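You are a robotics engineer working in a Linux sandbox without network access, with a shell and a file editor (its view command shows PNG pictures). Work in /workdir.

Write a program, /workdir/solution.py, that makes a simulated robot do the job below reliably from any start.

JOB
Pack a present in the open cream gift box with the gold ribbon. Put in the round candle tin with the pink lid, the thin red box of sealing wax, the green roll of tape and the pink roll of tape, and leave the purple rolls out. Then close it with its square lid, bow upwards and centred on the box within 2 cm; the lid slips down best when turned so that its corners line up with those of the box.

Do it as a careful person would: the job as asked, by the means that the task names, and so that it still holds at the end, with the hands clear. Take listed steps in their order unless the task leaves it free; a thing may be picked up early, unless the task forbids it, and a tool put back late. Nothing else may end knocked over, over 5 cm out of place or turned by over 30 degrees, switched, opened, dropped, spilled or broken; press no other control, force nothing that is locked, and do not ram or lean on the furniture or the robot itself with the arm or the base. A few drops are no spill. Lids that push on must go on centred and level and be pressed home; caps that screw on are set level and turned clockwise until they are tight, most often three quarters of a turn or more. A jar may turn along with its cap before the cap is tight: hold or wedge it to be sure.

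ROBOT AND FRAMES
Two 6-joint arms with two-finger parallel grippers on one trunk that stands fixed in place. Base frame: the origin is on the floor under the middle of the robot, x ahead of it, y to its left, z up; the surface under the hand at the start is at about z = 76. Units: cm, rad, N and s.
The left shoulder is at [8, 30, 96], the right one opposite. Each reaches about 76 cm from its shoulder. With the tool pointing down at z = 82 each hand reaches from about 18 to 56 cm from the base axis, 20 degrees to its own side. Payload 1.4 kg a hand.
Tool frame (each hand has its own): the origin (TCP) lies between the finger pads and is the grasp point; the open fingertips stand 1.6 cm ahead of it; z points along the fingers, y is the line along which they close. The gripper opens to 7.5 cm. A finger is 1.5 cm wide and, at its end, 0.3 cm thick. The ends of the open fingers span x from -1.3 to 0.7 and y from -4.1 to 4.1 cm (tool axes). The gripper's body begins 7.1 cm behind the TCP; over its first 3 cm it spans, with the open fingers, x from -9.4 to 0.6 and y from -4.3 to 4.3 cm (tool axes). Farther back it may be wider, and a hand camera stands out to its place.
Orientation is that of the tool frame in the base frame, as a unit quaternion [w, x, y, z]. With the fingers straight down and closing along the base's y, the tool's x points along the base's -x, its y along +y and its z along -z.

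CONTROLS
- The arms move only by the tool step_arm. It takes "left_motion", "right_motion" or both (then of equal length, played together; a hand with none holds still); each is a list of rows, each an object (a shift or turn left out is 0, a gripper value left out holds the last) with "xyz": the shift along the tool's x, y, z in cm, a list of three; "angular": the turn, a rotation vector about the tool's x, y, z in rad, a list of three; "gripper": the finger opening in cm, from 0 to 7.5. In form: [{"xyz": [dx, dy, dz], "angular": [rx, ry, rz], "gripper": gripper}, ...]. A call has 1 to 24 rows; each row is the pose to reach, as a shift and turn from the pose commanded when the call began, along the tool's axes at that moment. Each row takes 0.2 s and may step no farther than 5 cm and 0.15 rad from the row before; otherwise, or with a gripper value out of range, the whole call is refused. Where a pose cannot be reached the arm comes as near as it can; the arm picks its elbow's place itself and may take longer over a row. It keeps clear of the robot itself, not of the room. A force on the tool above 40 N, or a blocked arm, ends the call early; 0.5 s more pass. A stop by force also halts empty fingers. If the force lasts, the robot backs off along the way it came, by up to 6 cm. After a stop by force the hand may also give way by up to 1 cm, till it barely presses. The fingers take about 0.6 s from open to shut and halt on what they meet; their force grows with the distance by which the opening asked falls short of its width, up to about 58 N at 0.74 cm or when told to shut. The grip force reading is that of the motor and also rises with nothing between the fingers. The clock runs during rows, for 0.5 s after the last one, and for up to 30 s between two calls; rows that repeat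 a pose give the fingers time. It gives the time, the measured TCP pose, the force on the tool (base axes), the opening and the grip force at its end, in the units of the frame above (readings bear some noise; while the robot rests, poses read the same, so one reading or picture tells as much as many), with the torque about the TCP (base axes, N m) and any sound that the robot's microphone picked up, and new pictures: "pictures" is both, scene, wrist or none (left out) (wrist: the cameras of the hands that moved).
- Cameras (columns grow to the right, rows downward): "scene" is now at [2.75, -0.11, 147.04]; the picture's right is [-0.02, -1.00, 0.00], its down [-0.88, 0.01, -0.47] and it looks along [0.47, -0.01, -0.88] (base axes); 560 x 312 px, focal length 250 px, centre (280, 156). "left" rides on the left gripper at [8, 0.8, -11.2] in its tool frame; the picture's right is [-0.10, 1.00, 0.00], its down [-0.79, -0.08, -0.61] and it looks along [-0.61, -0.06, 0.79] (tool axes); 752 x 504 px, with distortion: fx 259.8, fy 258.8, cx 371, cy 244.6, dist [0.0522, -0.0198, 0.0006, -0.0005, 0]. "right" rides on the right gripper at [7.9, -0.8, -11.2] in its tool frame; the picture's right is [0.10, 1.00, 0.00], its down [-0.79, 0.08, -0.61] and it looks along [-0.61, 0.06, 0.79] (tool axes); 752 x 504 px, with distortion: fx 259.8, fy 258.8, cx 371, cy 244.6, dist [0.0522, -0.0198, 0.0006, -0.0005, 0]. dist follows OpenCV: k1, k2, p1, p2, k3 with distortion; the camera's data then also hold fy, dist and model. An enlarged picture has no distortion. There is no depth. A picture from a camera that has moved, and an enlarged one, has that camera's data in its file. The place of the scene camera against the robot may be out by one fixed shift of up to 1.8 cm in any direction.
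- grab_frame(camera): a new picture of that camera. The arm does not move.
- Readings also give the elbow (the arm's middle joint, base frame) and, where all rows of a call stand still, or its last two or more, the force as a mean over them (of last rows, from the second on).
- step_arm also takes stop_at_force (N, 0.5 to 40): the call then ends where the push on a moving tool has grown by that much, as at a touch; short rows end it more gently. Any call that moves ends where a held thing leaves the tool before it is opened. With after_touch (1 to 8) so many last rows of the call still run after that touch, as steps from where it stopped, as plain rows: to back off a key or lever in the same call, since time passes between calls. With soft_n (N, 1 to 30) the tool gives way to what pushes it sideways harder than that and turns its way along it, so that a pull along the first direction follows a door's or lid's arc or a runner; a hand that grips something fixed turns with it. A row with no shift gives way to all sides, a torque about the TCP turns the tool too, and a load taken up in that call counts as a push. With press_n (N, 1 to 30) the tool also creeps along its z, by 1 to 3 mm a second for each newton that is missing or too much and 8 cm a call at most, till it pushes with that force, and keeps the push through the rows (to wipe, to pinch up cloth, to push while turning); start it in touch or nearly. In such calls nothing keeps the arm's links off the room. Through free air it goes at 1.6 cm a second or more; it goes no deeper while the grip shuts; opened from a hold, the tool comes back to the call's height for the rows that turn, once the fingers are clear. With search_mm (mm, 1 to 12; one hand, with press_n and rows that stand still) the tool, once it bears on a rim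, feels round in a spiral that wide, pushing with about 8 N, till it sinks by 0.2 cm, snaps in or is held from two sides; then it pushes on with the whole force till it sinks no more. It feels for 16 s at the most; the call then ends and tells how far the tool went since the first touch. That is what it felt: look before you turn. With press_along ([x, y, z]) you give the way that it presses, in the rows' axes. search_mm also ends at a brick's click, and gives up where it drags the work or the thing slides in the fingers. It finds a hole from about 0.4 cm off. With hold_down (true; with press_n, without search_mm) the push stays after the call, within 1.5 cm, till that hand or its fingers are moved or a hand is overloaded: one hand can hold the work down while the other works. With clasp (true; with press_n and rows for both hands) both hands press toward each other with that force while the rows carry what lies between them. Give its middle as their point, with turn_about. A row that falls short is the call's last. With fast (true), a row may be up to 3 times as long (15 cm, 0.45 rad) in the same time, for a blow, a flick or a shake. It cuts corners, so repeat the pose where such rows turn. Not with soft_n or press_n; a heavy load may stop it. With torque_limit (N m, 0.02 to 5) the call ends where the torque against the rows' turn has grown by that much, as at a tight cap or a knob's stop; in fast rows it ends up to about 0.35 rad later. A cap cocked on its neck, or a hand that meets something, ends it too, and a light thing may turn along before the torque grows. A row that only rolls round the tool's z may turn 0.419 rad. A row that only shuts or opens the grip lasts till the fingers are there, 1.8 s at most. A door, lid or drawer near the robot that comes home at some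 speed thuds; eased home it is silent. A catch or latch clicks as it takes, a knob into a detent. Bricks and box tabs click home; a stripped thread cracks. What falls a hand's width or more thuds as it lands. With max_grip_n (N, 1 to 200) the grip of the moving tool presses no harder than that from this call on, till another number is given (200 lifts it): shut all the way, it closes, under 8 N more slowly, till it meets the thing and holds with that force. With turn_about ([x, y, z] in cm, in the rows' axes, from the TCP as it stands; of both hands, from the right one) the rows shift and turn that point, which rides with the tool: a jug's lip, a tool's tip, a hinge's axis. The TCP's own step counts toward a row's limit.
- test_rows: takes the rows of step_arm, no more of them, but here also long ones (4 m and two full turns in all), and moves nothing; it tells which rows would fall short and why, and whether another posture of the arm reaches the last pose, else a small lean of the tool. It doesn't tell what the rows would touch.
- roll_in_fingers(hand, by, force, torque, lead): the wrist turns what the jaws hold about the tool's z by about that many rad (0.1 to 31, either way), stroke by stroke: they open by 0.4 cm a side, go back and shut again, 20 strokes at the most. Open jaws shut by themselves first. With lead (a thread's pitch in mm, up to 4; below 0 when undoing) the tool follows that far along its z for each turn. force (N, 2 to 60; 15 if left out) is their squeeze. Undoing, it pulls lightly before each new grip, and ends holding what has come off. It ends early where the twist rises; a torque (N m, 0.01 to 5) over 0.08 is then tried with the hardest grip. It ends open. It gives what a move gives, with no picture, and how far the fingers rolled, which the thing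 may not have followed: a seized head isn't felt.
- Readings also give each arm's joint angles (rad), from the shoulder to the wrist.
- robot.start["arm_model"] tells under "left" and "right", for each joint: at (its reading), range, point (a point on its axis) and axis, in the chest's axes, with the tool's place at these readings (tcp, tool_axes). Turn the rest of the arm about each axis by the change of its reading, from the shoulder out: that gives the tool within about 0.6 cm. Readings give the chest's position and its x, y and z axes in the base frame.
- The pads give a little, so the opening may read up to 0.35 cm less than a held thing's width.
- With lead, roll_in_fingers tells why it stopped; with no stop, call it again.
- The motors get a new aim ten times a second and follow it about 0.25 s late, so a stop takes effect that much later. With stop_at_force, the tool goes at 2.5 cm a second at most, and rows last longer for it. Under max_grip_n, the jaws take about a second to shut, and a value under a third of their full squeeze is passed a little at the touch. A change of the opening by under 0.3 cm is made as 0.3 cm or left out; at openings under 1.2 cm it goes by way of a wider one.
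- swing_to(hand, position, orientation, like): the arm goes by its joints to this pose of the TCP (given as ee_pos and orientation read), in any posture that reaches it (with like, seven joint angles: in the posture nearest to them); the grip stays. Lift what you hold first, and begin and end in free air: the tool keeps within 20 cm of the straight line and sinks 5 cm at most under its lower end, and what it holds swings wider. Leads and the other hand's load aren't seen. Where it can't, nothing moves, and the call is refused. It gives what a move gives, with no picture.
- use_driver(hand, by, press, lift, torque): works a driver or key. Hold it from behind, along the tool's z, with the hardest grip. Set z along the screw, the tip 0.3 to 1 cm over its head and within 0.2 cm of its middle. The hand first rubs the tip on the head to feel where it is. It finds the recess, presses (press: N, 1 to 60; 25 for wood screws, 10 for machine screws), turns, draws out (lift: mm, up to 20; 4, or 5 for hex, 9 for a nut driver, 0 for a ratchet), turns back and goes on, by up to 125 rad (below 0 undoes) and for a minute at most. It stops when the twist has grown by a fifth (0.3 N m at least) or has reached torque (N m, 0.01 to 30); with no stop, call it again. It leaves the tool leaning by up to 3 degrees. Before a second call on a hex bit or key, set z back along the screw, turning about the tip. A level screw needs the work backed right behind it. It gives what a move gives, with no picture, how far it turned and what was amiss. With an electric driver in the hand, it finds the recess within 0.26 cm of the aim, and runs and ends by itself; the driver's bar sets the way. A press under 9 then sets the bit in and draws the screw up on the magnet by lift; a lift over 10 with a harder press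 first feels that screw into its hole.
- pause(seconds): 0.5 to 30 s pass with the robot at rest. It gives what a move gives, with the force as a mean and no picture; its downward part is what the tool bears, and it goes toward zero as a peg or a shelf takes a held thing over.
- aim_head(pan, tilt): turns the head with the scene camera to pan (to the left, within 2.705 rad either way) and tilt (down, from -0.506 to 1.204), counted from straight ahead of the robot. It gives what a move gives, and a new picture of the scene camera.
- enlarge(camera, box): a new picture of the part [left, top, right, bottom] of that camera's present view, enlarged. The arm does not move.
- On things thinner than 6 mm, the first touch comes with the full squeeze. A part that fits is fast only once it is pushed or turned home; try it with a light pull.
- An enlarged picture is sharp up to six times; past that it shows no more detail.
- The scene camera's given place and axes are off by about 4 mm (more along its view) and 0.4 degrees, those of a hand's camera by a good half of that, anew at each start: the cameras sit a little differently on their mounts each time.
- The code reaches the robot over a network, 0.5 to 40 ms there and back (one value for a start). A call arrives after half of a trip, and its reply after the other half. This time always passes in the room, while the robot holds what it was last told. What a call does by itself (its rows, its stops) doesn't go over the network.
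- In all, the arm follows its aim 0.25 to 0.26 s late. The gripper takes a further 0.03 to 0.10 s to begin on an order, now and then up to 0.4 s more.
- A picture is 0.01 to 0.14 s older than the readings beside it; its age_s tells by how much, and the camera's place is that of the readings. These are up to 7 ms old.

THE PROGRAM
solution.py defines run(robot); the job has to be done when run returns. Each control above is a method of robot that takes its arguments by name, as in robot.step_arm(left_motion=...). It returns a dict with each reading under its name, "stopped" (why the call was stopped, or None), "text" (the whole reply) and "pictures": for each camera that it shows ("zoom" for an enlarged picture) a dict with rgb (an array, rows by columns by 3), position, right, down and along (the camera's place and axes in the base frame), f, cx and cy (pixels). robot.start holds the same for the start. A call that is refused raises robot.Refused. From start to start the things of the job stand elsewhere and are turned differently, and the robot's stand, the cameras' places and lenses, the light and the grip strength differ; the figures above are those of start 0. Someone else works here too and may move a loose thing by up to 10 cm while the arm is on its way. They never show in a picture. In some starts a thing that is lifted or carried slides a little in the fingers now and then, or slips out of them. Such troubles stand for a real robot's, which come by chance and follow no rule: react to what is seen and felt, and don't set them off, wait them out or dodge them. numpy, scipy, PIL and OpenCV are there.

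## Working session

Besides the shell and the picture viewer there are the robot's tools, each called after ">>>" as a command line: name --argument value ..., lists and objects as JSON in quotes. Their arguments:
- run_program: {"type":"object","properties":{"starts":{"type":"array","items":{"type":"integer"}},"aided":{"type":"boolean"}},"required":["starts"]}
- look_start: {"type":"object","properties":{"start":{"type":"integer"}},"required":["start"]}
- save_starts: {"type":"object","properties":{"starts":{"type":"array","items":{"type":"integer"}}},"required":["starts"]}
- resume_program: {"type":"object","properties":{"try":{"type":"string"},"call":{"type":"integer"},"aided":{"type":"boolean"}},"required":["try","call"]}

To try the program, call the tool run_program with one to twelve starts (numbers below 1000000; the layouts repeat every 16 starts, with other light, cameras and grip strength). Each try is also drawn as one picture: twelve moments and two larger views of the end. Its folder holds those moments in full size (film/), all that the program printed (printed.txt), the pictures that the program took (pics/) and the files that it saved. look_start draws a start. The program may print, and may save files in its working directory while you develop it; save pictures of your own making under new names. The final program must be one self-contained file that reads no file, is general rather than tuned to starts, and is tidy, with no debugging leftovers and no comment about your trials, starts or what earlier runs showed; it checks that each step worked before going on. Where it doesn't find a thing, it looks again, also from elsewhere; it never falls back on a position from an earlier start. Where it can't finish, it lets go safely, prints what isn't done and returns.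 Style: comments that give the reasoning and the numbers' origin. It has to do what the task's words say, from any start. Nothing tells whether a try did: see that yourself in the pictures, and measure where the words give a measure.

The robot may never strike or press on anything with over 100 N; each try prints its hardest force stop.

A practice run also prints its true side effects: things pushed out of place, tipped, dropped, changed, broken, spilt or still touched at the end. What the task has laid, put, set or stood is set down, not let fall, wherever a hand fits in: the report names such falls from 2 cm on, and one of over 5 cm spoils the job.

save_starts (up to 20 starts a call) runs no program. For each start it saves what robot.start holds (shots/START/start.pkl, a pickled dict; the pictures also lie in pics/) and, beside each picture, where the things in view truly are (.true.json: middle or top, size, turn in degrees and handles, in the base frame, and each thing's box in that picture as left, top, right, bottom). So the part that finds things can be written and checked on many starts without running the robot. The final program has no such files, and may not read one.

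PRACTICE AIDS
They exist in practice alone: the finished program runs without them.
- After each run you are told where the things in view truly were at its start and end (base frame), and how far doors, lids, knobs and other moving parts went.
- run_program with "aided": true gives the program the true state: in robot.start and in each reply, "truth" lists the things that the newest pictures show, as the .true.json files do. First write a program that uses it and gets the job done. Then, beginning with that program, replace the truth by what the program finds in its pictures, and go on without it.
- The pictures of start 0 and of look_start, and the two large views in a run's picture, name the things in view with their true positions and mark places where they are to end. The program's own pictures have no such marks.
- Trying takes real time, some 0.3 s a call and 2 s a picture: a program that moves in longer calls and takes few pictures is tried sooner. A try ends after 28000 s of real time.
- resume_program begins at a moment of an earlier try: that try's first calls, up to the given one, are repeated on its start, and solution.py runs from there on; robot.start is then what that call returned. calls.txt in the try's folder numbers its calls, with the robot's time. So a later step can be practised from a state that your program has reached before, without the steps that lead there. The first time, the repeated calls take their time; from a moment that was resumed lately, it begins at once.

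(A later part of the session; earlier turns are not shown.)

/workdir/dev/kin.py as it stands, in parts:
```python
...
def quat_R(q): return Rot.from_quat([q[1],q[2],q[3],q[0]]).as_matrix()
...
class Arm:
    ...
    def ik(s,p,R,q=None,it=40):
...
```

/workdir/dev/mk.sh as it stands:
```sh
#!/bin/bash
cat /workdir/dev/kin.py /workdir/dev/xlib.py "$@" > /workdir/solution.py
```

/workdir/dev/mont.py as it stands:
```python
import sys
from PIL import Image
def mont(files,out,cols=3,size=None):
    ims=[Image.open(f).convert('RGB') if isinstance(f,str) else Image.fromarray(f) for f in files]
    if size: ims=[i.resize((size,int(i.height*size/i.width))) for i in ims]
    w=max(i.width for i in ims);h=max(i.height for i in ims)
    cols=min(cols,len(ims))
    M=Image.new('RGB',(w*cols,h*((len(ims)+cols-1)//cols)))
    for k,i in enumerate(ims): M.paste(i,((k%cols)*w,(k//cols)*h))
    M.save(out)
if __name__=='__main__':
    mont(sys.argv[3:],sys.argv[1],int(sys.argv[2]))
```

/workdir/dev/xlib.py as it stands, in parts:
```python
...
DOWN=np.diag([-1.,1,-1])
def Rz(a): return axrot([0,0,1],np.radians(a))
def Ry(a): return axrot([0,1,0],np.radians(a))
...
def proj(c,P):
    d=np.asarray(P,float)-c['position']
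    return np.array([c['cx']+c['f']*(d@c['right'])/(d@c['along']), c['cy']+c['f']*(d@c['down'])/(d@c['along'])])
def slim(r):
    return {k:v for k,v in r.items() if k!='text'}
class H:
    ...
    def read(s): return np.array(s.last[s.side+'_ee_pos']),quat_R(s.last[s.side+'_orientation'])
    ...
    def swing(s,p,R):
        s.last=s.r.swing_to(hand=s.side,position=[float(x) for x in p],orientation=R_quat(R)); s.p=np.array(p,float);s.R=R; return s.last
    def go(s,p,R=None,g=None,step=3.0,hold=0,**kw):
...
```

View /workdir/pics/a.png

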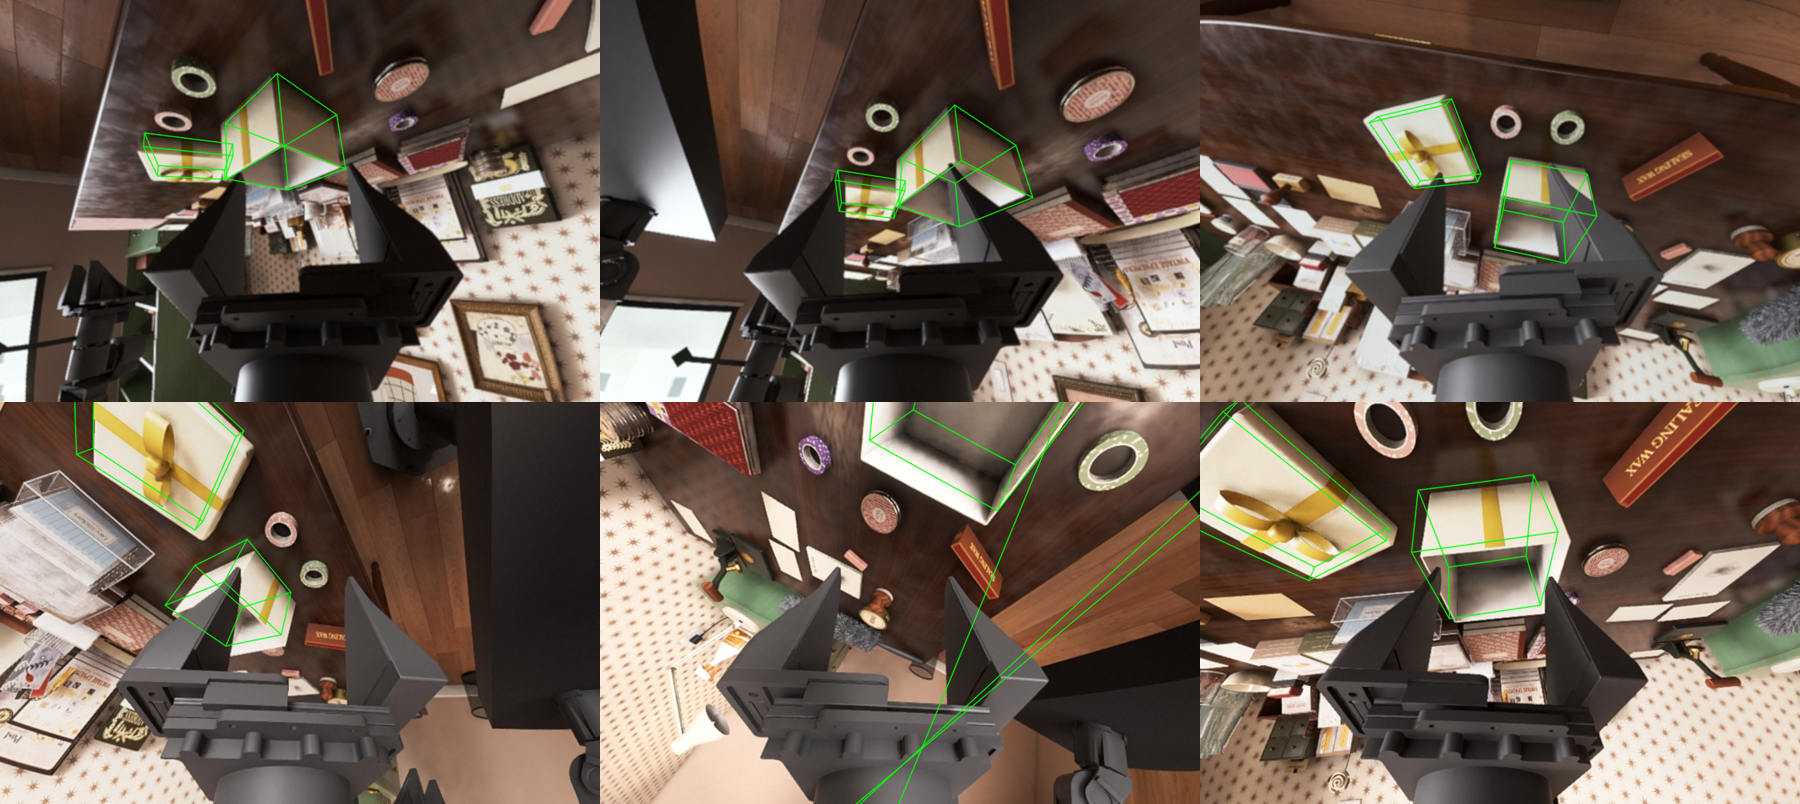

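```bash
cd /workdir; cat > dev/e2.py <<'E'
def run(robot):
    s=robot.start; LOG=[]
    L,Rr=H(robot,'left'),H(robot,'right')
    park={'left':([30,42,96],Rz(15)@Ry(-10)@DOWN),'right':([30,-42,96],Rz(-15)@Ry(-10)@DOWN)}
    for h in (L,Rr): h.swing(*park[h.side])
    r=robot.aim_head(pan=0.,tilt=1.0); c=r['pictures']['scene']; LOG.append(('scene',slim(r)))
    lid=np.array([42.1,-20.1,79])
    def look(h,p,R,P,w):
        q,e=h.A.ik(np.array(p,float),R,h.q(),it=200)
        if e>0.1: print('no ik',p); return
        h.go([h.p[0],h.p[1],max(h.p[2],92)])
        h.go([p[0],p[1],92],R)
        r=h.go(p,R,pictures='wrist',hold=1); LOG.append((h.side,slim(r)))
        c=r['pictures'][h.side]; u,v=proj(c,P)
        r=robot.enlarge(camera=h.side,box=[int(max(0,u-w)),int(max(0,v-w*.67)),int(u+w),int(v+w*.67)]); LOG.append(('zoom',slim(r)))
    for az in (21,111):
        d=Rz(az)@[1,0,0]
        look(Rr,lid-9*d+[0,0,4.5],Rz(az)@Ry(-42)@DOWN,lid,115)
    look(Rr,lid+[0,0,6],Rz(21)@Ry(-25)@DOWN,lid,190)
    Rr.go([Rr.p[0],Rr.p[1],94]);Rr.go(*park['right'])
    tin=np.array([55,18,77.])
    look(L,tin+[-3,0,6],Rz(-10)@Ry(-30)@DOWN,tin,80)
    tp=np.array([34.9,1.8,77.])
    look(L,tp+[-3,3,7],Rz(-60)@Ry(-10)@DOWN,tp,90)
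    wx=np.array([38.1,16.7,78.])
    look(L,wx+[0,0,8],Rz(-29)@Ry(-10)@DOWN,wx,140)
    pickle.dump(LOG,open('log.pkl','wb'))
E
dev/mk.sh dev/e2.py
```

```text
(no output)
```

>>> run_program --starts '[0]'

```text
start 0: the program ran to its end; ended at 28 s after 25 calls; force stops 0; side effects: none; picture: runs/006_start0/film.png
truly, at the start (base frame, cm): rose candle tin middle [55.0, 18.0, 76.8], turned -90.0 degrees; gift box middle [48.4, 0.8, 80.8], turned -90.0 degrees; sealing wax box middle [38.1, 16.7, 78.3], turned 61.0 degrees; washi tape roll middle [34.9, 1.8, 76.7], turned 8.0 degrees; washi tape roll middle [35.5, -7.0, 76.7], turned -22.0 degrees; box lid middle [42.1, -20.1, 78.6], turned -159.0 degrees; polishing block middle [50.0, 40.0, 78.6], turned -90.0 degrees; rose tin lid middle [55.0, 18.0, 77.4], turned -90.0 degrees; eraser middle [58.5, 32.5, 76.6], turned -20.0 degrees; sticker pack middle [59.6, -20.5, 81.7], turned -90.0 degrees; card drawer middle [48.0, 28.3, 65.9], slid to 0.0 (shut 0.0, open 30.0); polish tin lid middle [50.0, 49.5, 78.3], turned -90.0 degrees; tape drawer middle [48.0, -26.0, 65.9], slid to 0.0 (shut 0.0, open 30.0); beeswax polish tin middle [50.0, 49.5, 77.3], turned -90.0 degrees; sticker pack middle [62.4, -20.0, 81.9], turned -90.0 degrees; kraft card middle [60.0, -42.0, 76.0], turned -93.0 degrees
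truly, at the end (base frame, cm): rose candle tin middle [55.0, 18.0, 76.8], turned -90.0 degrees; gift box middle [48.4, 0.8, 80.8], turned -90.0 degrees; sealing wax box middle [38.1, 16.7, 78.3], turned 61.0 degrees; washi tape roll middle [34.9, 1.8, 76.7], turned 8.0 degrees; washi tape roll middle [35.5, -7.0, 76.7], turned -22.0 degrees; box lid middle [42.1, -20.1, 78.6], turned -159.0 degrees; rose tin lid middle [55.0, 18.0, 77.4], turned -90.0 degrees; card drawer middle [48.0, 28.3, 65.9], slid to 0.0 (shut 0.0, open 30.0); polishing block middle [50.0, 40.0, 78.6], turned -90.0 degrees; eraser middle [58.5, 32.5, 76.6], turned -20.0 degrees; washi tape roll middle [67.0, 15.0, 76.7], turned -90.0 degrees; kraft card middle [60.0, -42.0, 76.0], turned -93.0 degrees; polish tin lid middle [50.0, 49.5, 78.3], turned -90.0 degrees; beeswax polish tin middle [50.0, 49.5, 77.3], turned -90.0 degrees; wooden rubber stamp middle [59.0, -55.0, 79.9], turned -90.0 degrees; tester pad middle [63.8, 42.0, 76.3], turned -86.0 degrees
truly, parts that move: card drawer slides from 0 (shut) to 300 (open) mm: 0 at the start, 0 to 0 on the way, 0 at the end; tape drawer slides from 0 (shut) to 300 (open) mm: 0 at the start, 0 to 0 on the way, 0 at the end; bow notebook cover turns from 0 (shut) to 180 (open) degrees: -0 at the start, -0 to -0 on the way, -0 at the end
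no ik [ 45.32531155 -28.50222384  83.5       ]
```

```bash
cd /workdir; python3 dev/mont.py pics/a.png 3 runs/006_start0/pics/*zoom*.png; python3 -c "
from PIL import Image
i=Image.open('/workdir/pics/a.png'); print(i.size); i.resize((1800,int(i.height*1800/i.width))).save('/workdir/pics/a.png')"
```

```text
(2256, 1006)
```

View /workdir/pics/a.png

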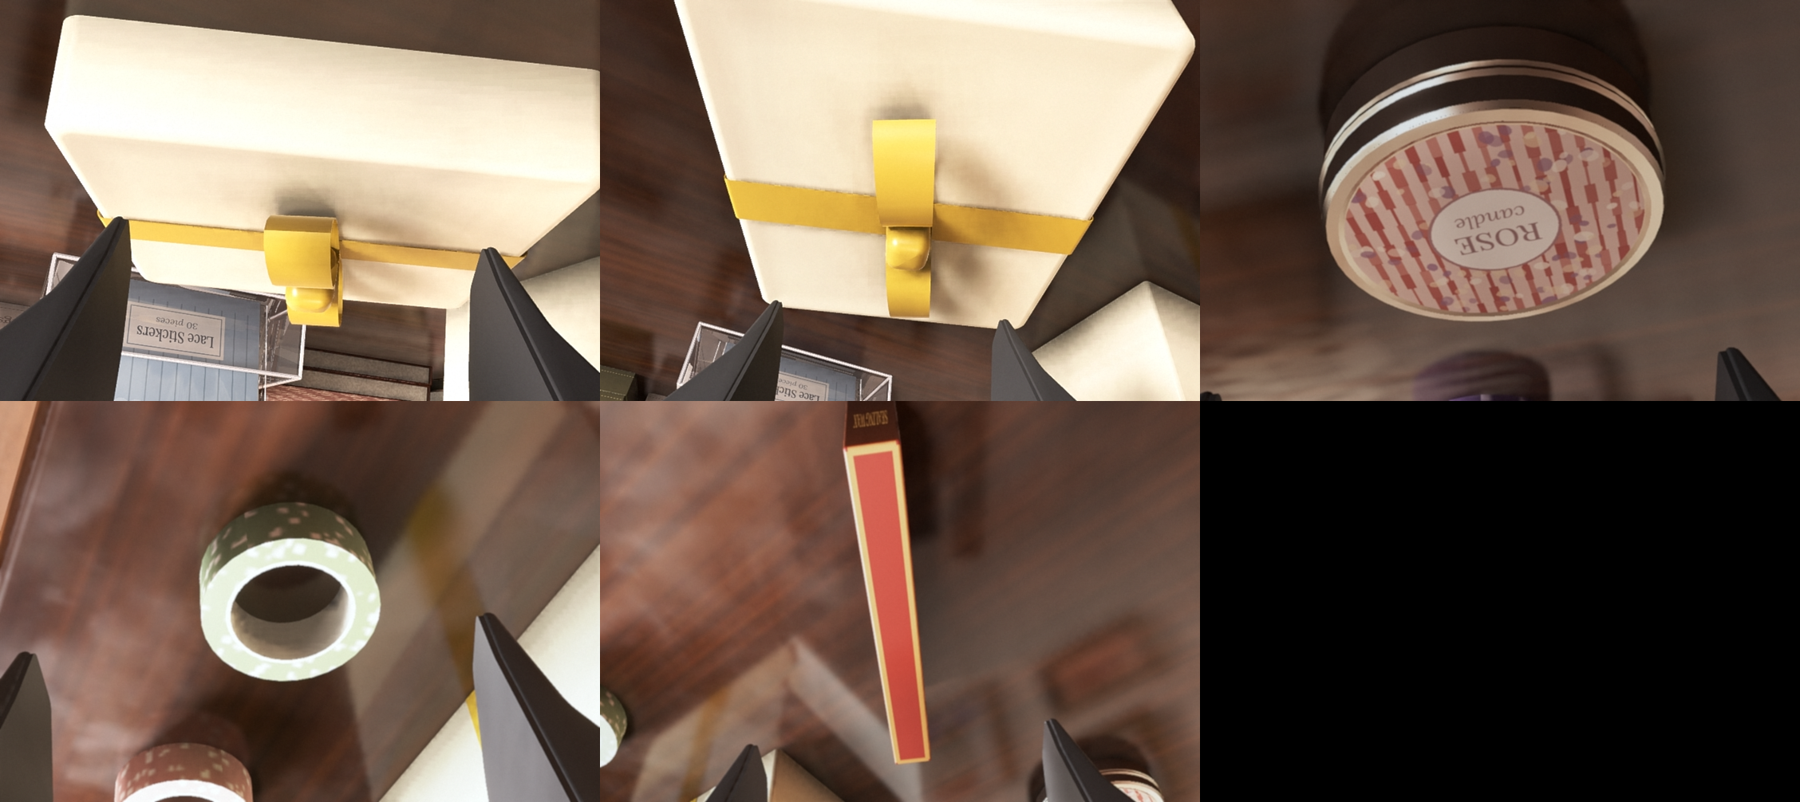

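```bash
cd /workdir; cat > dev/fit0.py <<'E'
import numpy as np, cv2
from scipy.spatial.transform import Rotation as Rot
from kin import *
def rotv(w): return Rot.from_rotvec(w).as_matrix()
def pose(R=np.eye(3),t=(0,0,0)):
    T=np.eye(4);T[:3,:3]=R;T[:3,3]=t;return T
def inv(T): return pose(T[:3,:3].T,-T[:3,:3].T@T[:3,3])
def app(T,P): return np.asarray(P,float)@T[:3,:3].T+T[:3,3]
def nudge(d,pivot):
    R=rotv(d[3:]); return pose(R,pivot-R@pivot+d[:3])
def flat(x,y,yaw,z=76.): return pose(rotv([0,0,yaw]),[x,y,z])
class View:
    def __init__(s,pic):
        s.rgb=pic['rgb']; s.T=pose(Rot.from_matrix(np.c_[pic['right'],pic['down'],pic['along']]).as_matrix(),pic['position'])
        s.f=np.array([pic['f'],pic.get('fy',pic['f'])]); s.c=np.array([pic['cx'],pic['cy']])-0.5
        s.dist=pic.get('dist'); 
        s.tone=cv2.GaussianBlur(np.log(s.rgb.astype(np.float32).mean(2)+25),(0,0),0.7)
        s.free=np.ones(s.tone.shape,np.uint8)
    def project(s,P,T=None):
        d=app(inv(s.T if T is None else T),P); z=np.maximum(d[...,2],0.3)
        x=d[...,0]/z;y=d[...,1]/z
        if s.dist is not None:
            k1,k2,p1,p2,k3=s.dist; r2=np.minimum(x*x+y*y,3.2); k=1+k1*r2+k2*r2*r2+k3*r2**3
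            x,y=x*k+2*p1*x*y+p2*(r2+2*x*x),y*k+p1*(r2+2*y*y)+2*p2*x*y
        uv=np.stack([x,y],-1)*s.f+s.c
        uv[d[...,2]<0.3]=-1e4
        return np.clip(uv,-1e4,1e4)
    def sample(s,im,uv,mode=cv2.INTER_LINEAR,border=cv2.BORDER_REPLICATE):
        m=uv.astype(np.float32); m2=m if m.ndim==3 else m[None]
        o=cv2.remap(im,m2,None,mode,borderMode=border); return o if m.ndim==3 else o[0]
    def seen(s,uv): return s.sample(s.free,uv,cv2.INTER_NEAREST,cv2.BORDER_CONSTANT)>0
Z=np.array([0,0,1.])
def seg(a,b,bright,step=0.5,trim=0.3):
    a=np.array(a,float);b=np.array(b,float);L=np.linalg.norm(b-a);t=(b-a)/L
    k=np.linspace(trim,L-trim,max(2,int(L/step)))
    return np.c_[a+k[:,None]*t,np.tile(t,(len(k),1)),np.tile(bright,(len(k),1))]
def ring(r,z,sign,n=40):
    a=np.arange(n)*2*np.pi/n;u=np.c_[np.cos(a),np.sin(a),0*a]
    return np.c_[r*u+z*Z,np.cross(Z,u),sign*u]
SIDES=[np.array(v,float) for v in ((1,0,0),(0,1,0),(-1,0,0),(0,-1,0))]
D=dict(bh=6.55,bH=9.7,bw=0.2,lh=6.95,lH=2.5,lr=0.35,rib=0.9,to=2.15,ti=1.3,tH=1.5,no=3.3,nH=1.8,ni=2.95,wl=5.4,ww=0.7,wH=4.6,wb=0.22)
def box_outline(eye):
    h,H,w=D['bh'],D['bH'],D['bw'];E=[]
    for i,n in enumerate(SIDES):
        t=SIDES[(i+1)%4]; front=eye@n>h
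        if front:
            E.append(seg((h-w)*n-h*t+H*Z,(h-w)*n+h*t+H*Z,n if eye[2]>H else -Z))
            if eye@n>h+0.05*eye[2]: E.append(seg(h*n-h*t,h*n+h*t,Z))
        else: E.append(seg(h*n-h*t+H*Z,h*n+h*t+H*Z,-n))
        if front!=(eye@t>h): E.append(seg(h*(n+t),h*(n+t)+H*Z,-t if front else -n))
    return np.vstack(E)
def lid_outline(eye):
    h,H,r=D['lh'],D['lH'],D['lr'];E=[]
    for i,n in enumerate(SIDES):
        t=SIDES[(i+1)%4]
        if eye@n>h: E.append(seg(h*n-h*t,h*n+h*t,Z,trim=0.7))
        else:
            c=(h-r)*n+(H-r)*Z; v=eye-c; o=(v@Z)*n-(v@n)*Z; o/=np.linalg.norm(o)
            E.append(seg(c+r*o-h*t,c+r*o+h*t,-o,trim=0.7))
    return np.vstack(E)
def tape_outline(eye): return np.vstack([ring(D['to'],D['tH'],-1,32),ring(D['ti'],D['tH'],1,20)])
def tin_outline(eye): return ring(D['no'],D['nH'],-1,48)
def wax_outline(eye):
    E=[];hs=[D['ww'],D['wl']]
    for i,n in enumerate(SIDES):
        t=SIDES[(i+1)%4];a=hs[i%2];b=hs[(i+1)%2]
        E.append(seg(a*n-b*t+D['wH']*Z,a*n+b*t+D['wH']*Z,-n,step=0.5 if b>1 else 0.2))
    return np.vstack(E)
OUT=dict(box=box_outline,lid=lid_outline,tape=tape_outline,tin=tin_outline,wax=wax_outline)
def measure(view,T,things,reach):
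    """edge profiles"""
    Ps=[];ids=[]
    for k,(kind,M) in enumerate(things):
        e=OUT[kind](app(inv(M),T[:3,3]))
        Ps.append(np.c_[app(M,e[:,:3]),e[:,3:6]@M[:3,:3].T,e[:,6:]@M[:3,:3].T]);ids.append(np.full(len(e),k))
    e=np.vstack(Ps);ids=np.concatenate(ids);P=e[:,:3]
    uv=view.project(P,T);t=view.project(P+0.05*e[:,3:6],T)-uv;b=view.project(P+0.05*e[:,6:],T)-uv
    n=np.c_[-t[:,1],t[:,0]];n/=np.linalg.norm(n,axis=1)[:,None]+1e-9;n*=np.where((n*b).sum(1)<0,-1,1)[:,None]
    ok=view.seen(uv); P,uv,n,ids=P[ok],uv[ok],n[ok],ids[ok]
    if len(P)==0: return None
    s=np.arange(-reach,reach+0.01,0.5)
    xy=uv[:,None]+s[None,:,None]*n[:,None]
    g=view.sample(view.tone,xy+n[:,None])-view.sample(view.tone,xy-n[:,None])
    g*=view.seen(xy)
    G=np.stack([((view.project(P+0.02*a,T)-uv)*n).sum(1)/0.02 for a in np.eye(3)],1)
    return P,uv,n,ids,s,g,G
def fit(view,things,pivot,cam_sig,thing_sig,T0=None,reaches=(30,14,7,4,3),seed=0):
    rng=np.random.default_rng(seed)
    T0=view.T if T0 is None else T0
    sig=np.concatenate([cam_sig]+[thing_sig]*len(things)); x=np.zeros(len(sig))
    def state(x): return nudge(x[:6],pivot)@T0,[(k,nudge(x[6+6*i:12+6*i],M[:3,3])@M) for i,(k,M) in enumerate(things)]
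    for reach in reaches:
        T,th=state(x); m=measure(view,T,th,reach)
        if m is None: return None
        P,uv,n,ids,s,g,G=m
        J=np.zeros((len(P),len(sig)));J[:,:3]=-G;J[:,3:6]=-np.cross(P-pivot-x[:3],G)
        for i,(k,M) in enumerate(th):
            w=ids==i;J[w,6+6*i:9+6*i]=G[w];J[w,9+6*i:12+6*i]=np.cross(P[w]-M[:3,3],G[w])
        pk=(g[:,1:-1]>g[:,:-2])&(g[:,1:-1]>=g[:,2:])&(g[:,1:-1]>0.04)
        cur=np.minimum(g[:,:-2]-2*g[:,1:-1]+g[:,2:],-1e-6)
        pos=s[1:-1]+0.25*np.clip((g[:,:-2]-g[:,2:])/cur,-1,1)
        st=pk*np.tanh(np.maximum(g[:,1:-1],0)/0.3)
        d=np.zeros(len(sig))
        for width in reach*np.array([.6,.45,.33,.25,.2]):
            width=max(width,0.8)
            for _ in range(2):
                r=pos-(J@d)[:,None]; w=st*np.exp(-0.5*(r/width)**2); j=w.argmax(1);a=np.arange(len(j))
                w=w[a,j];y=pos[a,j]
                W=w/(max(width,1.0))**2/4
                A=J.T@(J*W[:,None])+np.diag(1/sig**2)
                d=np.linalg.solve(A,J.T@(W*y)-x/sig**2)
        x=x+d
    res=y-J@d
    T,th=state(x)
    return dict(T=T,things=th,x=x,res=res,w=w,ids=ids,uv=uv+n*(J@d)[:,None],n=n,P=P,G=G,cov=np.linalg.inv(A),J=J)
def show(view,F):
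    im=view.rgb.copy()
    for u,w,r in zip(F['uv'],F['w'],F['res']):
        cv2.circle(im,tuple(np.round(u*16).astype(int).tolist()),20,(0,255,0) if w>0.1 else (255,0,0),-1,cv2.LINE_AA,4)
    return im
def hull_pts(g):
    parts=[]
    for sgn in (1,-1):
        f=[(0.6,0,1.6),(-0.5,0,1.6),(0.6,.3,1.6),(-0.5,.3,1.6),(0.7,0,-7),(0.7,2.55,-7),(0.7,2.55,-5.4),(-9.4,0,-5.4),(-9.4,2.55,-5.4),(-9.4,0,-7),(-9.4,2.55,-7)]
        parts.append(np.array([(x,sgn*(y+g/2),z) for x,y,z in f]))
    parts.append(np.array([(x,y,z) for x in (.7,-9.4) for y in (-4.3,4.3) for z in (-6,-9)]))
    parts.append(np.array([(x,y,z) for x in (-1.4,-7.4) for y in (-3,3) for z in (-9,-16)]))
    return parts
def mask_hand(view,Th,g):
    for P in hull_pts(g):
        P=np.vstack([P,((P[:,None]+P[None])/2).reshape(-1,3)])
        uv=view.project(app(Th,P)); cv2.fillConvexPoly(view.free,cv2.convexHull(uv.astype(np.int32)),0)
    view.free=cv2.erode(view.free,np.ones((9,9),np.uint8))
NAMES={'gift box':'box','box lid':'lid','washi tape roll':'tape','rose tin lid':'tin','sealing wax box':'wax'}
def true_things(tr):
    return [(NAMES[t['name']],flat(t['centre'][0],t['centre'][1],np.radians(t['yaw']))) for t in tr if t['name'] in NAMES]
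def hand_pose(r,side): return pose(quat_R(r[side+'_orientation']),r[side+'_ee_pos'])
E
cat > dev/v2.py <<'E'
import sys,pickle; sys.path.insert(0,'dev')
from fit0 import *
from mont import mont
np.set_printoptions(precision=2,suppress=True,linewidth=160)
for run in ('005_start0','005_start17'):
    L=pickle.load(open(f'runs/{run}/log.pkl','rb'))
    th=true_things(L[0][1]['truth'])
    v=View(L[1][1]['pictures']['zoom'])
    F=fit(v,th,v.T[:3,3],np.array([1,1,1,.007,.007,.007]),np.array([.03,.03,1e-4,1e-4,1e-4,.005]),reaches=(16,10,6,4,3))
    print(run,F['x'][:3],np.degrees(F['x'][3:6]),[ (k,round(float(np.mean(F['w'][F['ids']==i]>.1)),2),round(float(np.median(F['res'][F['ids']==i])),2)) for i,(k,_) in enumerate(th)])
    ims=[]
    out=[]
    for e in L[3:]:
        side=e[0];v=View(e[1]['pictures'][side]);Th=hand_pose(e[1],side);mask_hand(v,Th,7.5)
        best=None
        rng=np.random.default_rng(0)
        for k in range(25):
            T0=nudge(np.r_[0,0,0,rng.normal(0,.045,3)*(k>0)],Th[:3,3])@v.T
            F=fit(v,th,Th[:3,3],np.array([1,1,1,.08,.08,.08]),np.array([.03,.03,1e-4,1e-4,1e-4,.005]),T0=T0,reaches=(20,10,6,3))
            if F and (best is None or F['w'].sum()>best['w'].sum()): best=F
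        F=best
        C=F['T']@inv(v.T); Tt=C@Th
        w=Rot.from_matrix(C[:3,:3]).as_rotvec()
        q=np.array(e[1][side+'_joint angles'])[[0,1,3,4,5,6]]
        print(side[0],q,'dp',Tt[:3,3]-Th[:3,3],'rot',np.degrees(w),'tool',np.degrees(Th[:3,:3].T@w),round(float(np.mean(F['w']>.1)),2),len(F['w']))
        out.append((side,q,Th,Tt,F['cov'][:6,:6],np.mean(F['w']>.1),e[1][side+'_contact_force'],e[1][side+'_ft_torque']))
        im=show(v,F); im[v.free==0]//=2; ims.append(im)
    pickle.dump(out,open(f'runs/{run}/cal.pkl','wb'))
mont(ims[:3]+ims[12:15],'pics/a.png',3,600)
E
python3 dev/v2.py
```

```text
005_start0 [-0.31 -1.68 -1.27] [ 0.11  0.28 -0.06] [('box', 0.99, 0.05), ('wax', 1.0, -0.4), ('tape', 0.9, -0.65), ('tape', 0.85, -0.5), ('lid', 0.78, -1.2)]
l [ 0.47 -0.11  2.22  0.37  1.46 -0.2 ] dp [ 0.04 -0.17  0.32] rot [ 2.36 -0.73  1.01] tool [-2.39  1.    0.65] 0.75 417
l [ 0.59  0.15  1.83  0.85  1.36 -0.29] dp [ 0.18  0.11 -0.13] rot [ 1.47 -1.26  0.25] tool [-1.87  0.41  0.39] 0.84 368
l [0.87 0.52 1.22 1.19 1.54 1.07] dp [ 0.11 -0.19 -0.66] rot [ 1.86 -2.    0.39] tool [-1.44 -2.35  0.16] 0.8 350
l [0.37 0.67 1.07 1.23 1.37 1.  ] dp [-0.12 -0.11 -0.23] rot [ 1.8  -1.07 -0.1 ] tool [-0.88 -1.83  0.52] 0.99 265
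l [0.87 0.4  1.47 1.22 1.63 0.81] dp [ 0.33 -0.47 -0.3 ] rot [ 2.04 -1.18  0.41] tool [-2.14 -1.06 -0.26] 0.91 295
l [0.79 0.67 0.97 1.15 1.57 0.57] dp [-0.03 -0.4  -0.4 ] rot [ 2.21 -1.28  0.31] tool [-2.4  -0.75  0.56] 0.79 352
l [ 0.5  -0.16  2.14  0.66  1.31  0.56] dp [-0.08 -0.51 -0.08] rot [ 2.66 -1.11  0.96] tool [-2.76 -1.19  0.43] 0.84 460
l [ 0.7  -0.11  2.08  0.53  1.33 -0.12] dp [ 0.12 -0.53 -0.09] rot [ 2.54 -1.15  1.18] tool [-2.73  1.21  0.48] 0.83 406
l [ 0.59  0.54  1.23  1.22  1.72 -0.58] dp [-0.03 -0.2  -0.09] rot [ 0.72 -1.44 -0.14] tool [-1.6   0.04  0.24] 0.87 282
l [ 0.92 -0.01  2.02  0.63  1.67 -0.11] dp [ 0.23 -0.42  0.04] rot [ 2.3  -1.12  0.59] tool [-2.16  1.33  0.67] 0.8 373
l [ 0.67  0.65  1.    1.25  1.61 -0.66] dp [-0.13 -0.22 -0.04] rot [ 0.99 -1.7  -0.09] tool [-1.83  0.5   0.51] 0.83 346
l [ 0.58  0.34  1.49  1.07  1.56 -0.3 ] dp [ 0.08 -0.07 -0.2 ] rot [ 1.14 -1.25 -0.22] tool [-1.6   0.07  0.61] 0.85 349
r [ 0.85  0.15  1.83  0.95  1.68 -0.11] dp [ 0.66 -1.48 -0.67] rot [-1.79  0.87  0.33] tool [ 0.24  1.9  -0.63] 0.81 325
r [ 0.83  0.75  0.9   0.94  1.55 -0.97] dp [ 0.01 -0.51 -1.16] rot [-3.47  0.48 -0.6 ] tool [-1.24  3.29 -0.47] 0.83 157
r [0.72 0.55 1.37 0.89 1.71 0.87] dp [ 0.15 -0.67 -0.92] rot [-2.1   1.23  0.11] tool [ 2.16  0.9  -0.69] 0.72 336
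r [0.82 0.52 1.43 0.67 1.52 0.79] dp [ 0.39 -0.5  -1.23] rot [-3.83  0.82 -1.24] tool [4.04 0.68 0.24] 0.78 318
r [ 0.75  0.5   1.48  0.61  1.83 -0.46] dp [ 0.13 -0.4  -0.93] rot [-3.23  1.13 -0.38] tool [ 0.18  3.19 -1.28] 0.89 282
r [ 1.02  0.    2.15  0.43  1.72 -1.01] dp [ 0.58 -0.78 -0.87] rot [-3.65  0.19 -1.23] tool [-1.57  3.5  -0.39] 0.78 272
r [ 0.94  0.81  0.81  1.3   1.65 -0.99] dp [ 0.08 -0.76 -0.69] rot [-3.48 -0.39  0.15] tool [-0.84  3.29 -0.88] 0.88 246
r [0.68 0.46 1.54 0.85 1.28 0.37] dp [-0.06 -0.3  -0.87] rot [-4.18  1.19 -0.35] tool [3.57 2.41 0.65] 0.71 269
r [0.74 0.34 1.72 0.48 1.85 0.52] dp [ 0.19 -0.43 -0.95] rot [-3.57  1.28 -1.78] tool [ 3.81  1.68 -0.48] 0.87 238
r [ 0.51  0.55  1.17  1.    1.4  -0.34] dp [-0.17 -0.21 -0.9 ] rot [-3.33  1.39 -0.64] tool [1.2  3.46 0.16] 0.92 298
r [ 0.74  0.13  1.79  0.96  1.4  -0.31] dp [ 0.29 -0.82 -0.7 ] rot [-3.76  0.71 -0.21] tool [1.26 3.62 0.13] 0.76 355
r [ 1.06 -0.07  2.05  0.83  1.84 -0.85] dp [ 0.65 -0.97 -0.64] rot [-3.4  -0.38 -0.44] tool [-0.65  3.25 -0.95] 0.84 336
005_start17 [-1.34 -0.31 -1.28] [0.34 0.24 0.08] [('box', 0.96, -0.09), ('wax', 0.94, -0.5), ('tape', 0.92, -0.5), ('tape', 0.96, -0.52), ('lid', 0.69, -0.99)]
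l [ 0.47  0.32  1.75  0.41  1.46 -0.2 ] dp [-0.02  0.28 -0.54] rot [ 2.26  0.01 -2.14] tool [-0.02  1.37  2.8 ] 0.87 415
l [ 0.57  0.59  1.22  1.02  1.37 -0.28] dp [ 0.06  0.39 -0.5 ] rot [ 1.33 -0.09 -2.66] tool [0.07 1.24 2.71] 0.94 341
l [0.51 0.26 1.71 0.67 1.33 0.6 ] dp [-0.25  0.14 -0.69] rot [ 1.63 -0.46 -2.68] tool [-0.74  0.85  2.96] 0.82 408
l [ 0.65  0.3   1.62  0.56  1.35 -0.09] dp [ 0.02  0.36 -0.64] rot [ 2.08 -0.88 -1.92] tool [-0.45  1.22  2.66] 0.87 379
l [ 0.81  0.38  1.55  0.7   1.67 -0.12] dp [ 0.04  0.4  -0.53] rot [ 2.27 -0.14 -2.37] tool [-0.15  1.27  3.03] 0.9 362
l [0.44 0.83 0.77 0.99 1.59 0.97] dp [-0.47 -0.06 -0.57] rot [ 2.36  0.52 -2.21] tool [-1.43  0.39  2.92] 0.96 114
l [ 0.66  0.48  1.49  0.65  1.62 -0.78] dp [ 0.09  0.34 -0.54] rot [ 2.06  0.08 -2.33] tool [0.68 0.98 2.87] 0.89 383
l [0.71 0.51 1.51 0.56 1.46 1.06] dp [-0.19  0.05 -0.82] rot [ 2.95 -0.58 -1.7 ] tool [-2.21 -0.23  2.64] 0.74 361
l [ 0.61  0.45  1.33  1.11  1.65 -0.23] dp [-0.15  0.18 -0.44] rot [ 1.42  0.56 -2.86] tool [0.11 1.03 3.08] 0.99 258
l [ 0.86  0.88  0.83  1.11  1.85 -0.4 ] dp [ 0.07  0.41 -0.47] rot [ 2.16  0.36 -2.31] tool [0.11 1.13 2.98] 0.9 293
l [ 0.63  0.86  0.9   0.77  1.3  -0.51] dp [ 0.    0.23 -0.68] rot [ 2.2  -0.47 -2.44] tool [0.62 1.64 2.82] 0.71 284
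l [ 0.61  0.67  1.17  0.99  1.49 -0.09] dp [-0.17  0.21 -0.46] rot [ 1.65  0.2  -2.86] tool [-0.21  1.38  3.  ] 0.97 278
r [ 0.45  0.29  1.58  1.    1.42 -0.29] dp [ 0.03 -0.49 -0.75] rot [-2.85  1.93  3.18] tool [-0.2   3.57 -3.03] 0.81 300
r [ 0.7   0.1   1.88  0.82  1.82 -0.9 ] dp [ 0.36 -0.46 -1.  ] rot [-4.8   3.13  3.23] tool [-3.17  3.12 -4.84] 0.89 270
r [0.62 0.24 1.8  0.59 1.67 0.85] dp [ 0.35 -0.93 -1.15] rot [-4.83  2.68  3.66] tool [ 3.62  2.74 -4.83] 0.79 358
r [ 0.62  0.1   1.97  0.71  1.64 -0.98] dp [ 0.19 -0.49 -1.  ] rot [-4.01  2.88  3.26] tool [-3.46  2.73 -3.95] 0.85 307
r [0.58 0.23 1.81 0.69 1.69 0.56] dp [ 0.35 -0.52 -1.02] rot [-4.55  2.71  3.52] tool [ 2.86  3.21 -4.69] 0.77 383
r [0.23 0.14 1.81 0.74 1.46 1.01] dp [ 0.21 -0.36 -1.14] rot [-2.76  3.16  3.7 ] tool [ 3.59  2.07 -3.75] 0.86 266
r [0.68 0.74 0.99 1.13 1.82 1.04] dp [ 0.44 -1.41 -0.89] rot [-3.72  3.32  3.98] tool [ 3.09  2.18 -5.14] 0.79 311
r [0.52 0.12 1.96 0.46 1.64 1.1 ] dp [ 0.33 -0.65 -1.55] rot [-4.93  2.52  3.2 ] tool [ 4.16  1.35 -4.66] 0.82 375
r [0.18 0.42 1.64 0.41 1.39 0.33] dp [ 0.22 -0.07 -1.16] rot [-3.31  2.76  3.2 ] tool [ 1.45  3.77 -3.54] 0.84 185
r [0.5  0.08 2.03 0.43 1.55 0.94] dp [ 0.47 -0.69 -1.49] rot [-4.67  2.36  2.87] tool [ 4.01  1.9  -3.99] 0.79 388
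r [ 0.61  0.54  1.46  0.57  1.44 -0.99] dp [ 0.34 -0.75 -1.35] rot [-4.5   2.08  3.34] tool [-3.86  2.85 -3.56] 0.85 177
r [0.73 0.93 0.68 1.   1.79 0.82] dp [ 0.39 -1.34 -1.5 ] rot [-5.3   2.44  3.72] tool [ 3.18  2.79 -5.47] 0.96 142
```

View /workdir/pics/a.png

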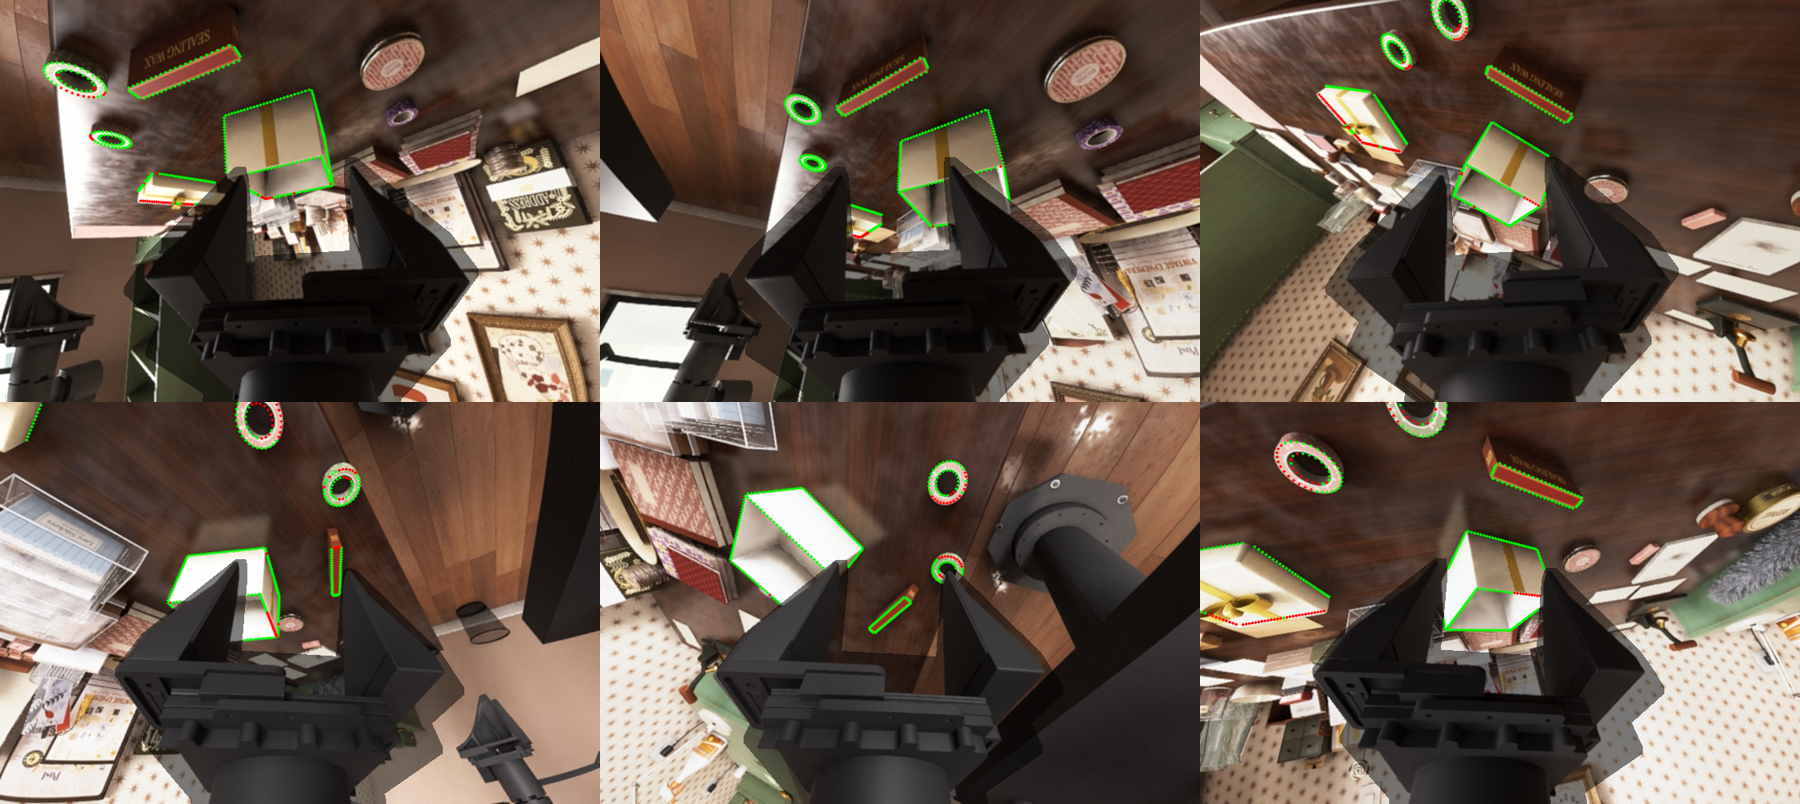

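```bash
cd /workdir; python3 - <<'E'
s=open('dev/fit0.py').read()
s=s.replace("s.tone=cv2.GaussianBlur(np.log(s.rgb.astype(np.float32).mean(2)+25),(0,0),0.7)","s.tone=cv2.GaussianBlur((s.rgb.astype(np.float32).mean(2)/255)**GAM,(0,0),0.7)")
s=s.replace("class View:","GAM=1.0\nclass View:")
s=s.replace("""    g=view.sample(view.tone,xy+n[:,None])-view.sample(view.tone,xy-n[:,None])
    g*=view.seen(xy)""","""    hi,lo=view.sample(view.tone,xy+n[:,None]),view.sample(view.tone,xy-n[:,None])
    g=(hi-lo)*view.seen(xy); rel=g/(0.5*(hi+lo)+0.1)""")
s=s.replace("return P,uv,n,ids,s,g,G","return P,uv,n,ids,s,g,rel,G").replace("P,uv,n,ids,s,g,G=m","P,uv,n,ids,s,g,rel,G=m")
s=s.replace("(g[:,1:-1]>0.04)","(rel[:,1:-1]>0.04)").replace("np.maximum(g[:,1:-1],0)/0.3","np.maximum(rel[:,1:-1],0)/0.3")
s=s.replace("lH=2.5","lH=3.0")
open('dev/fit0.py','w').write(s)
E
cat > dev/v3.py <<'E'
import sys,pickle; sys.path.insert(0,'dev')
import fit0
from fit0 import *
np.set_printoptions(precision=2,suppress=True,linewidth=160)
data=[]
for run in ('005_start0','005_start17'):
    L=pickle.load(open(f'runs/{run}/log.pkl','rb')); cal=pickle.load(open(f'runs/{run}/cal.pkl','rb'))
    th=true_things(L[0][1]['truth'])
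    if not any(k=='tin' for k,_ in th): th.append(('tin',flat(*{'005_start0':(55,18),'005_start17':(60,13)}[run],0)))
    for e,c in zip(L[3:],cal):
        side=e[0];v=View(e[1]['pictures'][side]);Th=hand_pose(e[1],side);mask_hand(v,Th,7.5)
        data.append([v,th,Th,c[3]@inv(Th)@v.T])
def cost(kind,upd=False):
    tot=0;n=0;rs=[]
    for d in data:
        v,th,Th,T0=d
        F=fit(v,th,Th[:3,3],np.array([1,1,1,.08,.08,.08]),np.array([.04,.04,1e-4,1e-4,1e-4,.008]),T0=T0,reaches=(5,3))
        if upd: d[3]=F['T']
        m=np.isin(F['ids'],[i for i,(k,_) in enumerate(th) if k==kind])
        tot+=F['w'][m].sum();n+=m.sum(); rs+=list(F['res'][m&(F['w']>.1)])
    return round(tot/n,3),round(float(np.mean(rs)),2)
cost('box',True)
for key,kind,vals in (('lH','lid',(2.8,2.9,3,3.1,3.2,3.3)),('lr','lid',(.1,.25,.4,.55)),('lh','lid',(6.85,6.9,6.95,7.0)),('bh','box',(6.45,6.5,6.55,6.6)),('bH','box',(9.6,9.7,9.8)),('bw','box',(.1,.15,.2,.25,.3)),('to','tape',(2.05,2.1,2.15,2.2)),('ti','tape',(1.2,1.25,1.3,1.35)),('tH','tape',(1.4,1.5,1.6)),('no','tin',(3.2,3.25,3.3,3.35)),('nH','tin',(1.6,1.7,1.8,1.9)),('ww','wax',(.6,.65,.7,.75)),('wl','wax',(5.3,5.4)),('wH','wax',(4.5,4.6,4.7))):
    r=[]
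    for x in vals:
        D[key]=x; r.append(cost(kind))
    D[key]=vals[int(np.argmax([a for a,b in r]))]
    print(key,D[key],[(x,float(a),b) for x,(a,b) in zip(vals,r)])
    cost(kind,True)
pickle.dump([(d[2],d[3]@inv(d[0].T)@d[2]) for d in data],open('dev/poses.pkl','wb'))
E
time python3 dev/v3.py
```

```text
lH 3.1 [(2.8, 0.639, -0.38), (2.9, 0.696, -0.27), (3, 0.734, -0.14), (3.1, 0.742, -0.0), (3.2, 0.723, 0.13), (3.3, 0.675, 0.25)]
lr 0.4 [(0.1, 0.721, 0.15), (0.25, 0.74, 0.06), (0.4, 0.742, -0.03), (0.55, 0.729, -0.13)]
lh 6.95 [(6.85, 0.656, -0.33), (6.9, 0.711, -0.19), (6.95, 0.742, -0.03), (7.0, 0.74, 0.11)]
bh 6.55 [(6.45, 0.707, -0.17), (6.5, 0.752, -0.07), (6.55, 0.759, 0.02), (6.6, 0.727, 0.12)]
bH 9.7 [(9.6, 0.727, -0.1), (9.7, 0.759, 0.02), (9.8, 0.748, 0.14)]
bw 0.15 [(0.1, 0.75, -0.05), (0.15, 0.759, -0.01), (0.2, 0.759, 0.02), (0.25, 0.75, 0.06), (0.3, 0.733, 0.1)]
to 2.2 [(2.05, 0.343, -0.24), (2.1, 0.41, -0.25), (2.15, 0.496, -0.18), (2.2, 0.626, 0.03)]
ti 1.35 [(1.2, 0.532, -0.02), (1.25, 0.569, 0.01), (1.3, 0.626, 0.03), (1.35, 0.699, 0.02)]
tH 1.6 [(1.4, 0.675, -0.03), (1.5, 0.699, 0.02), (1.6, 0.702, 0.05)]
no 3.2 [(3.2, 0.692, -0.18), (3.25, 0.688, 0.09), (3.3, 0.62, 0.32), (3.35, 0.533, 0.47)]
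nH 1.7 [(1.6, 0.685, -0.26), (1.7, 0.707, -0.22), (1.8, 0.692, -0.18), (1.9, 0.638, -0.11)]
ww 0.7 [(0.6, 0.465, -0.43), (0.65, 0.589, -0.52), (0.7, 0.739, -0.23), (0.75, 0.679, 0.1)]
wl 5.4 [(5.3, 0.67, -0.3), (5.4, 0.739, -0.23)]
wH 4.6 [(4.5, 0.72, -0.3), (4.6, 0.739, -0.23), (4.7, 0.724, -0.13)]
real	0m17.105s
user	0m17.121s
sys	0m0.184s
```

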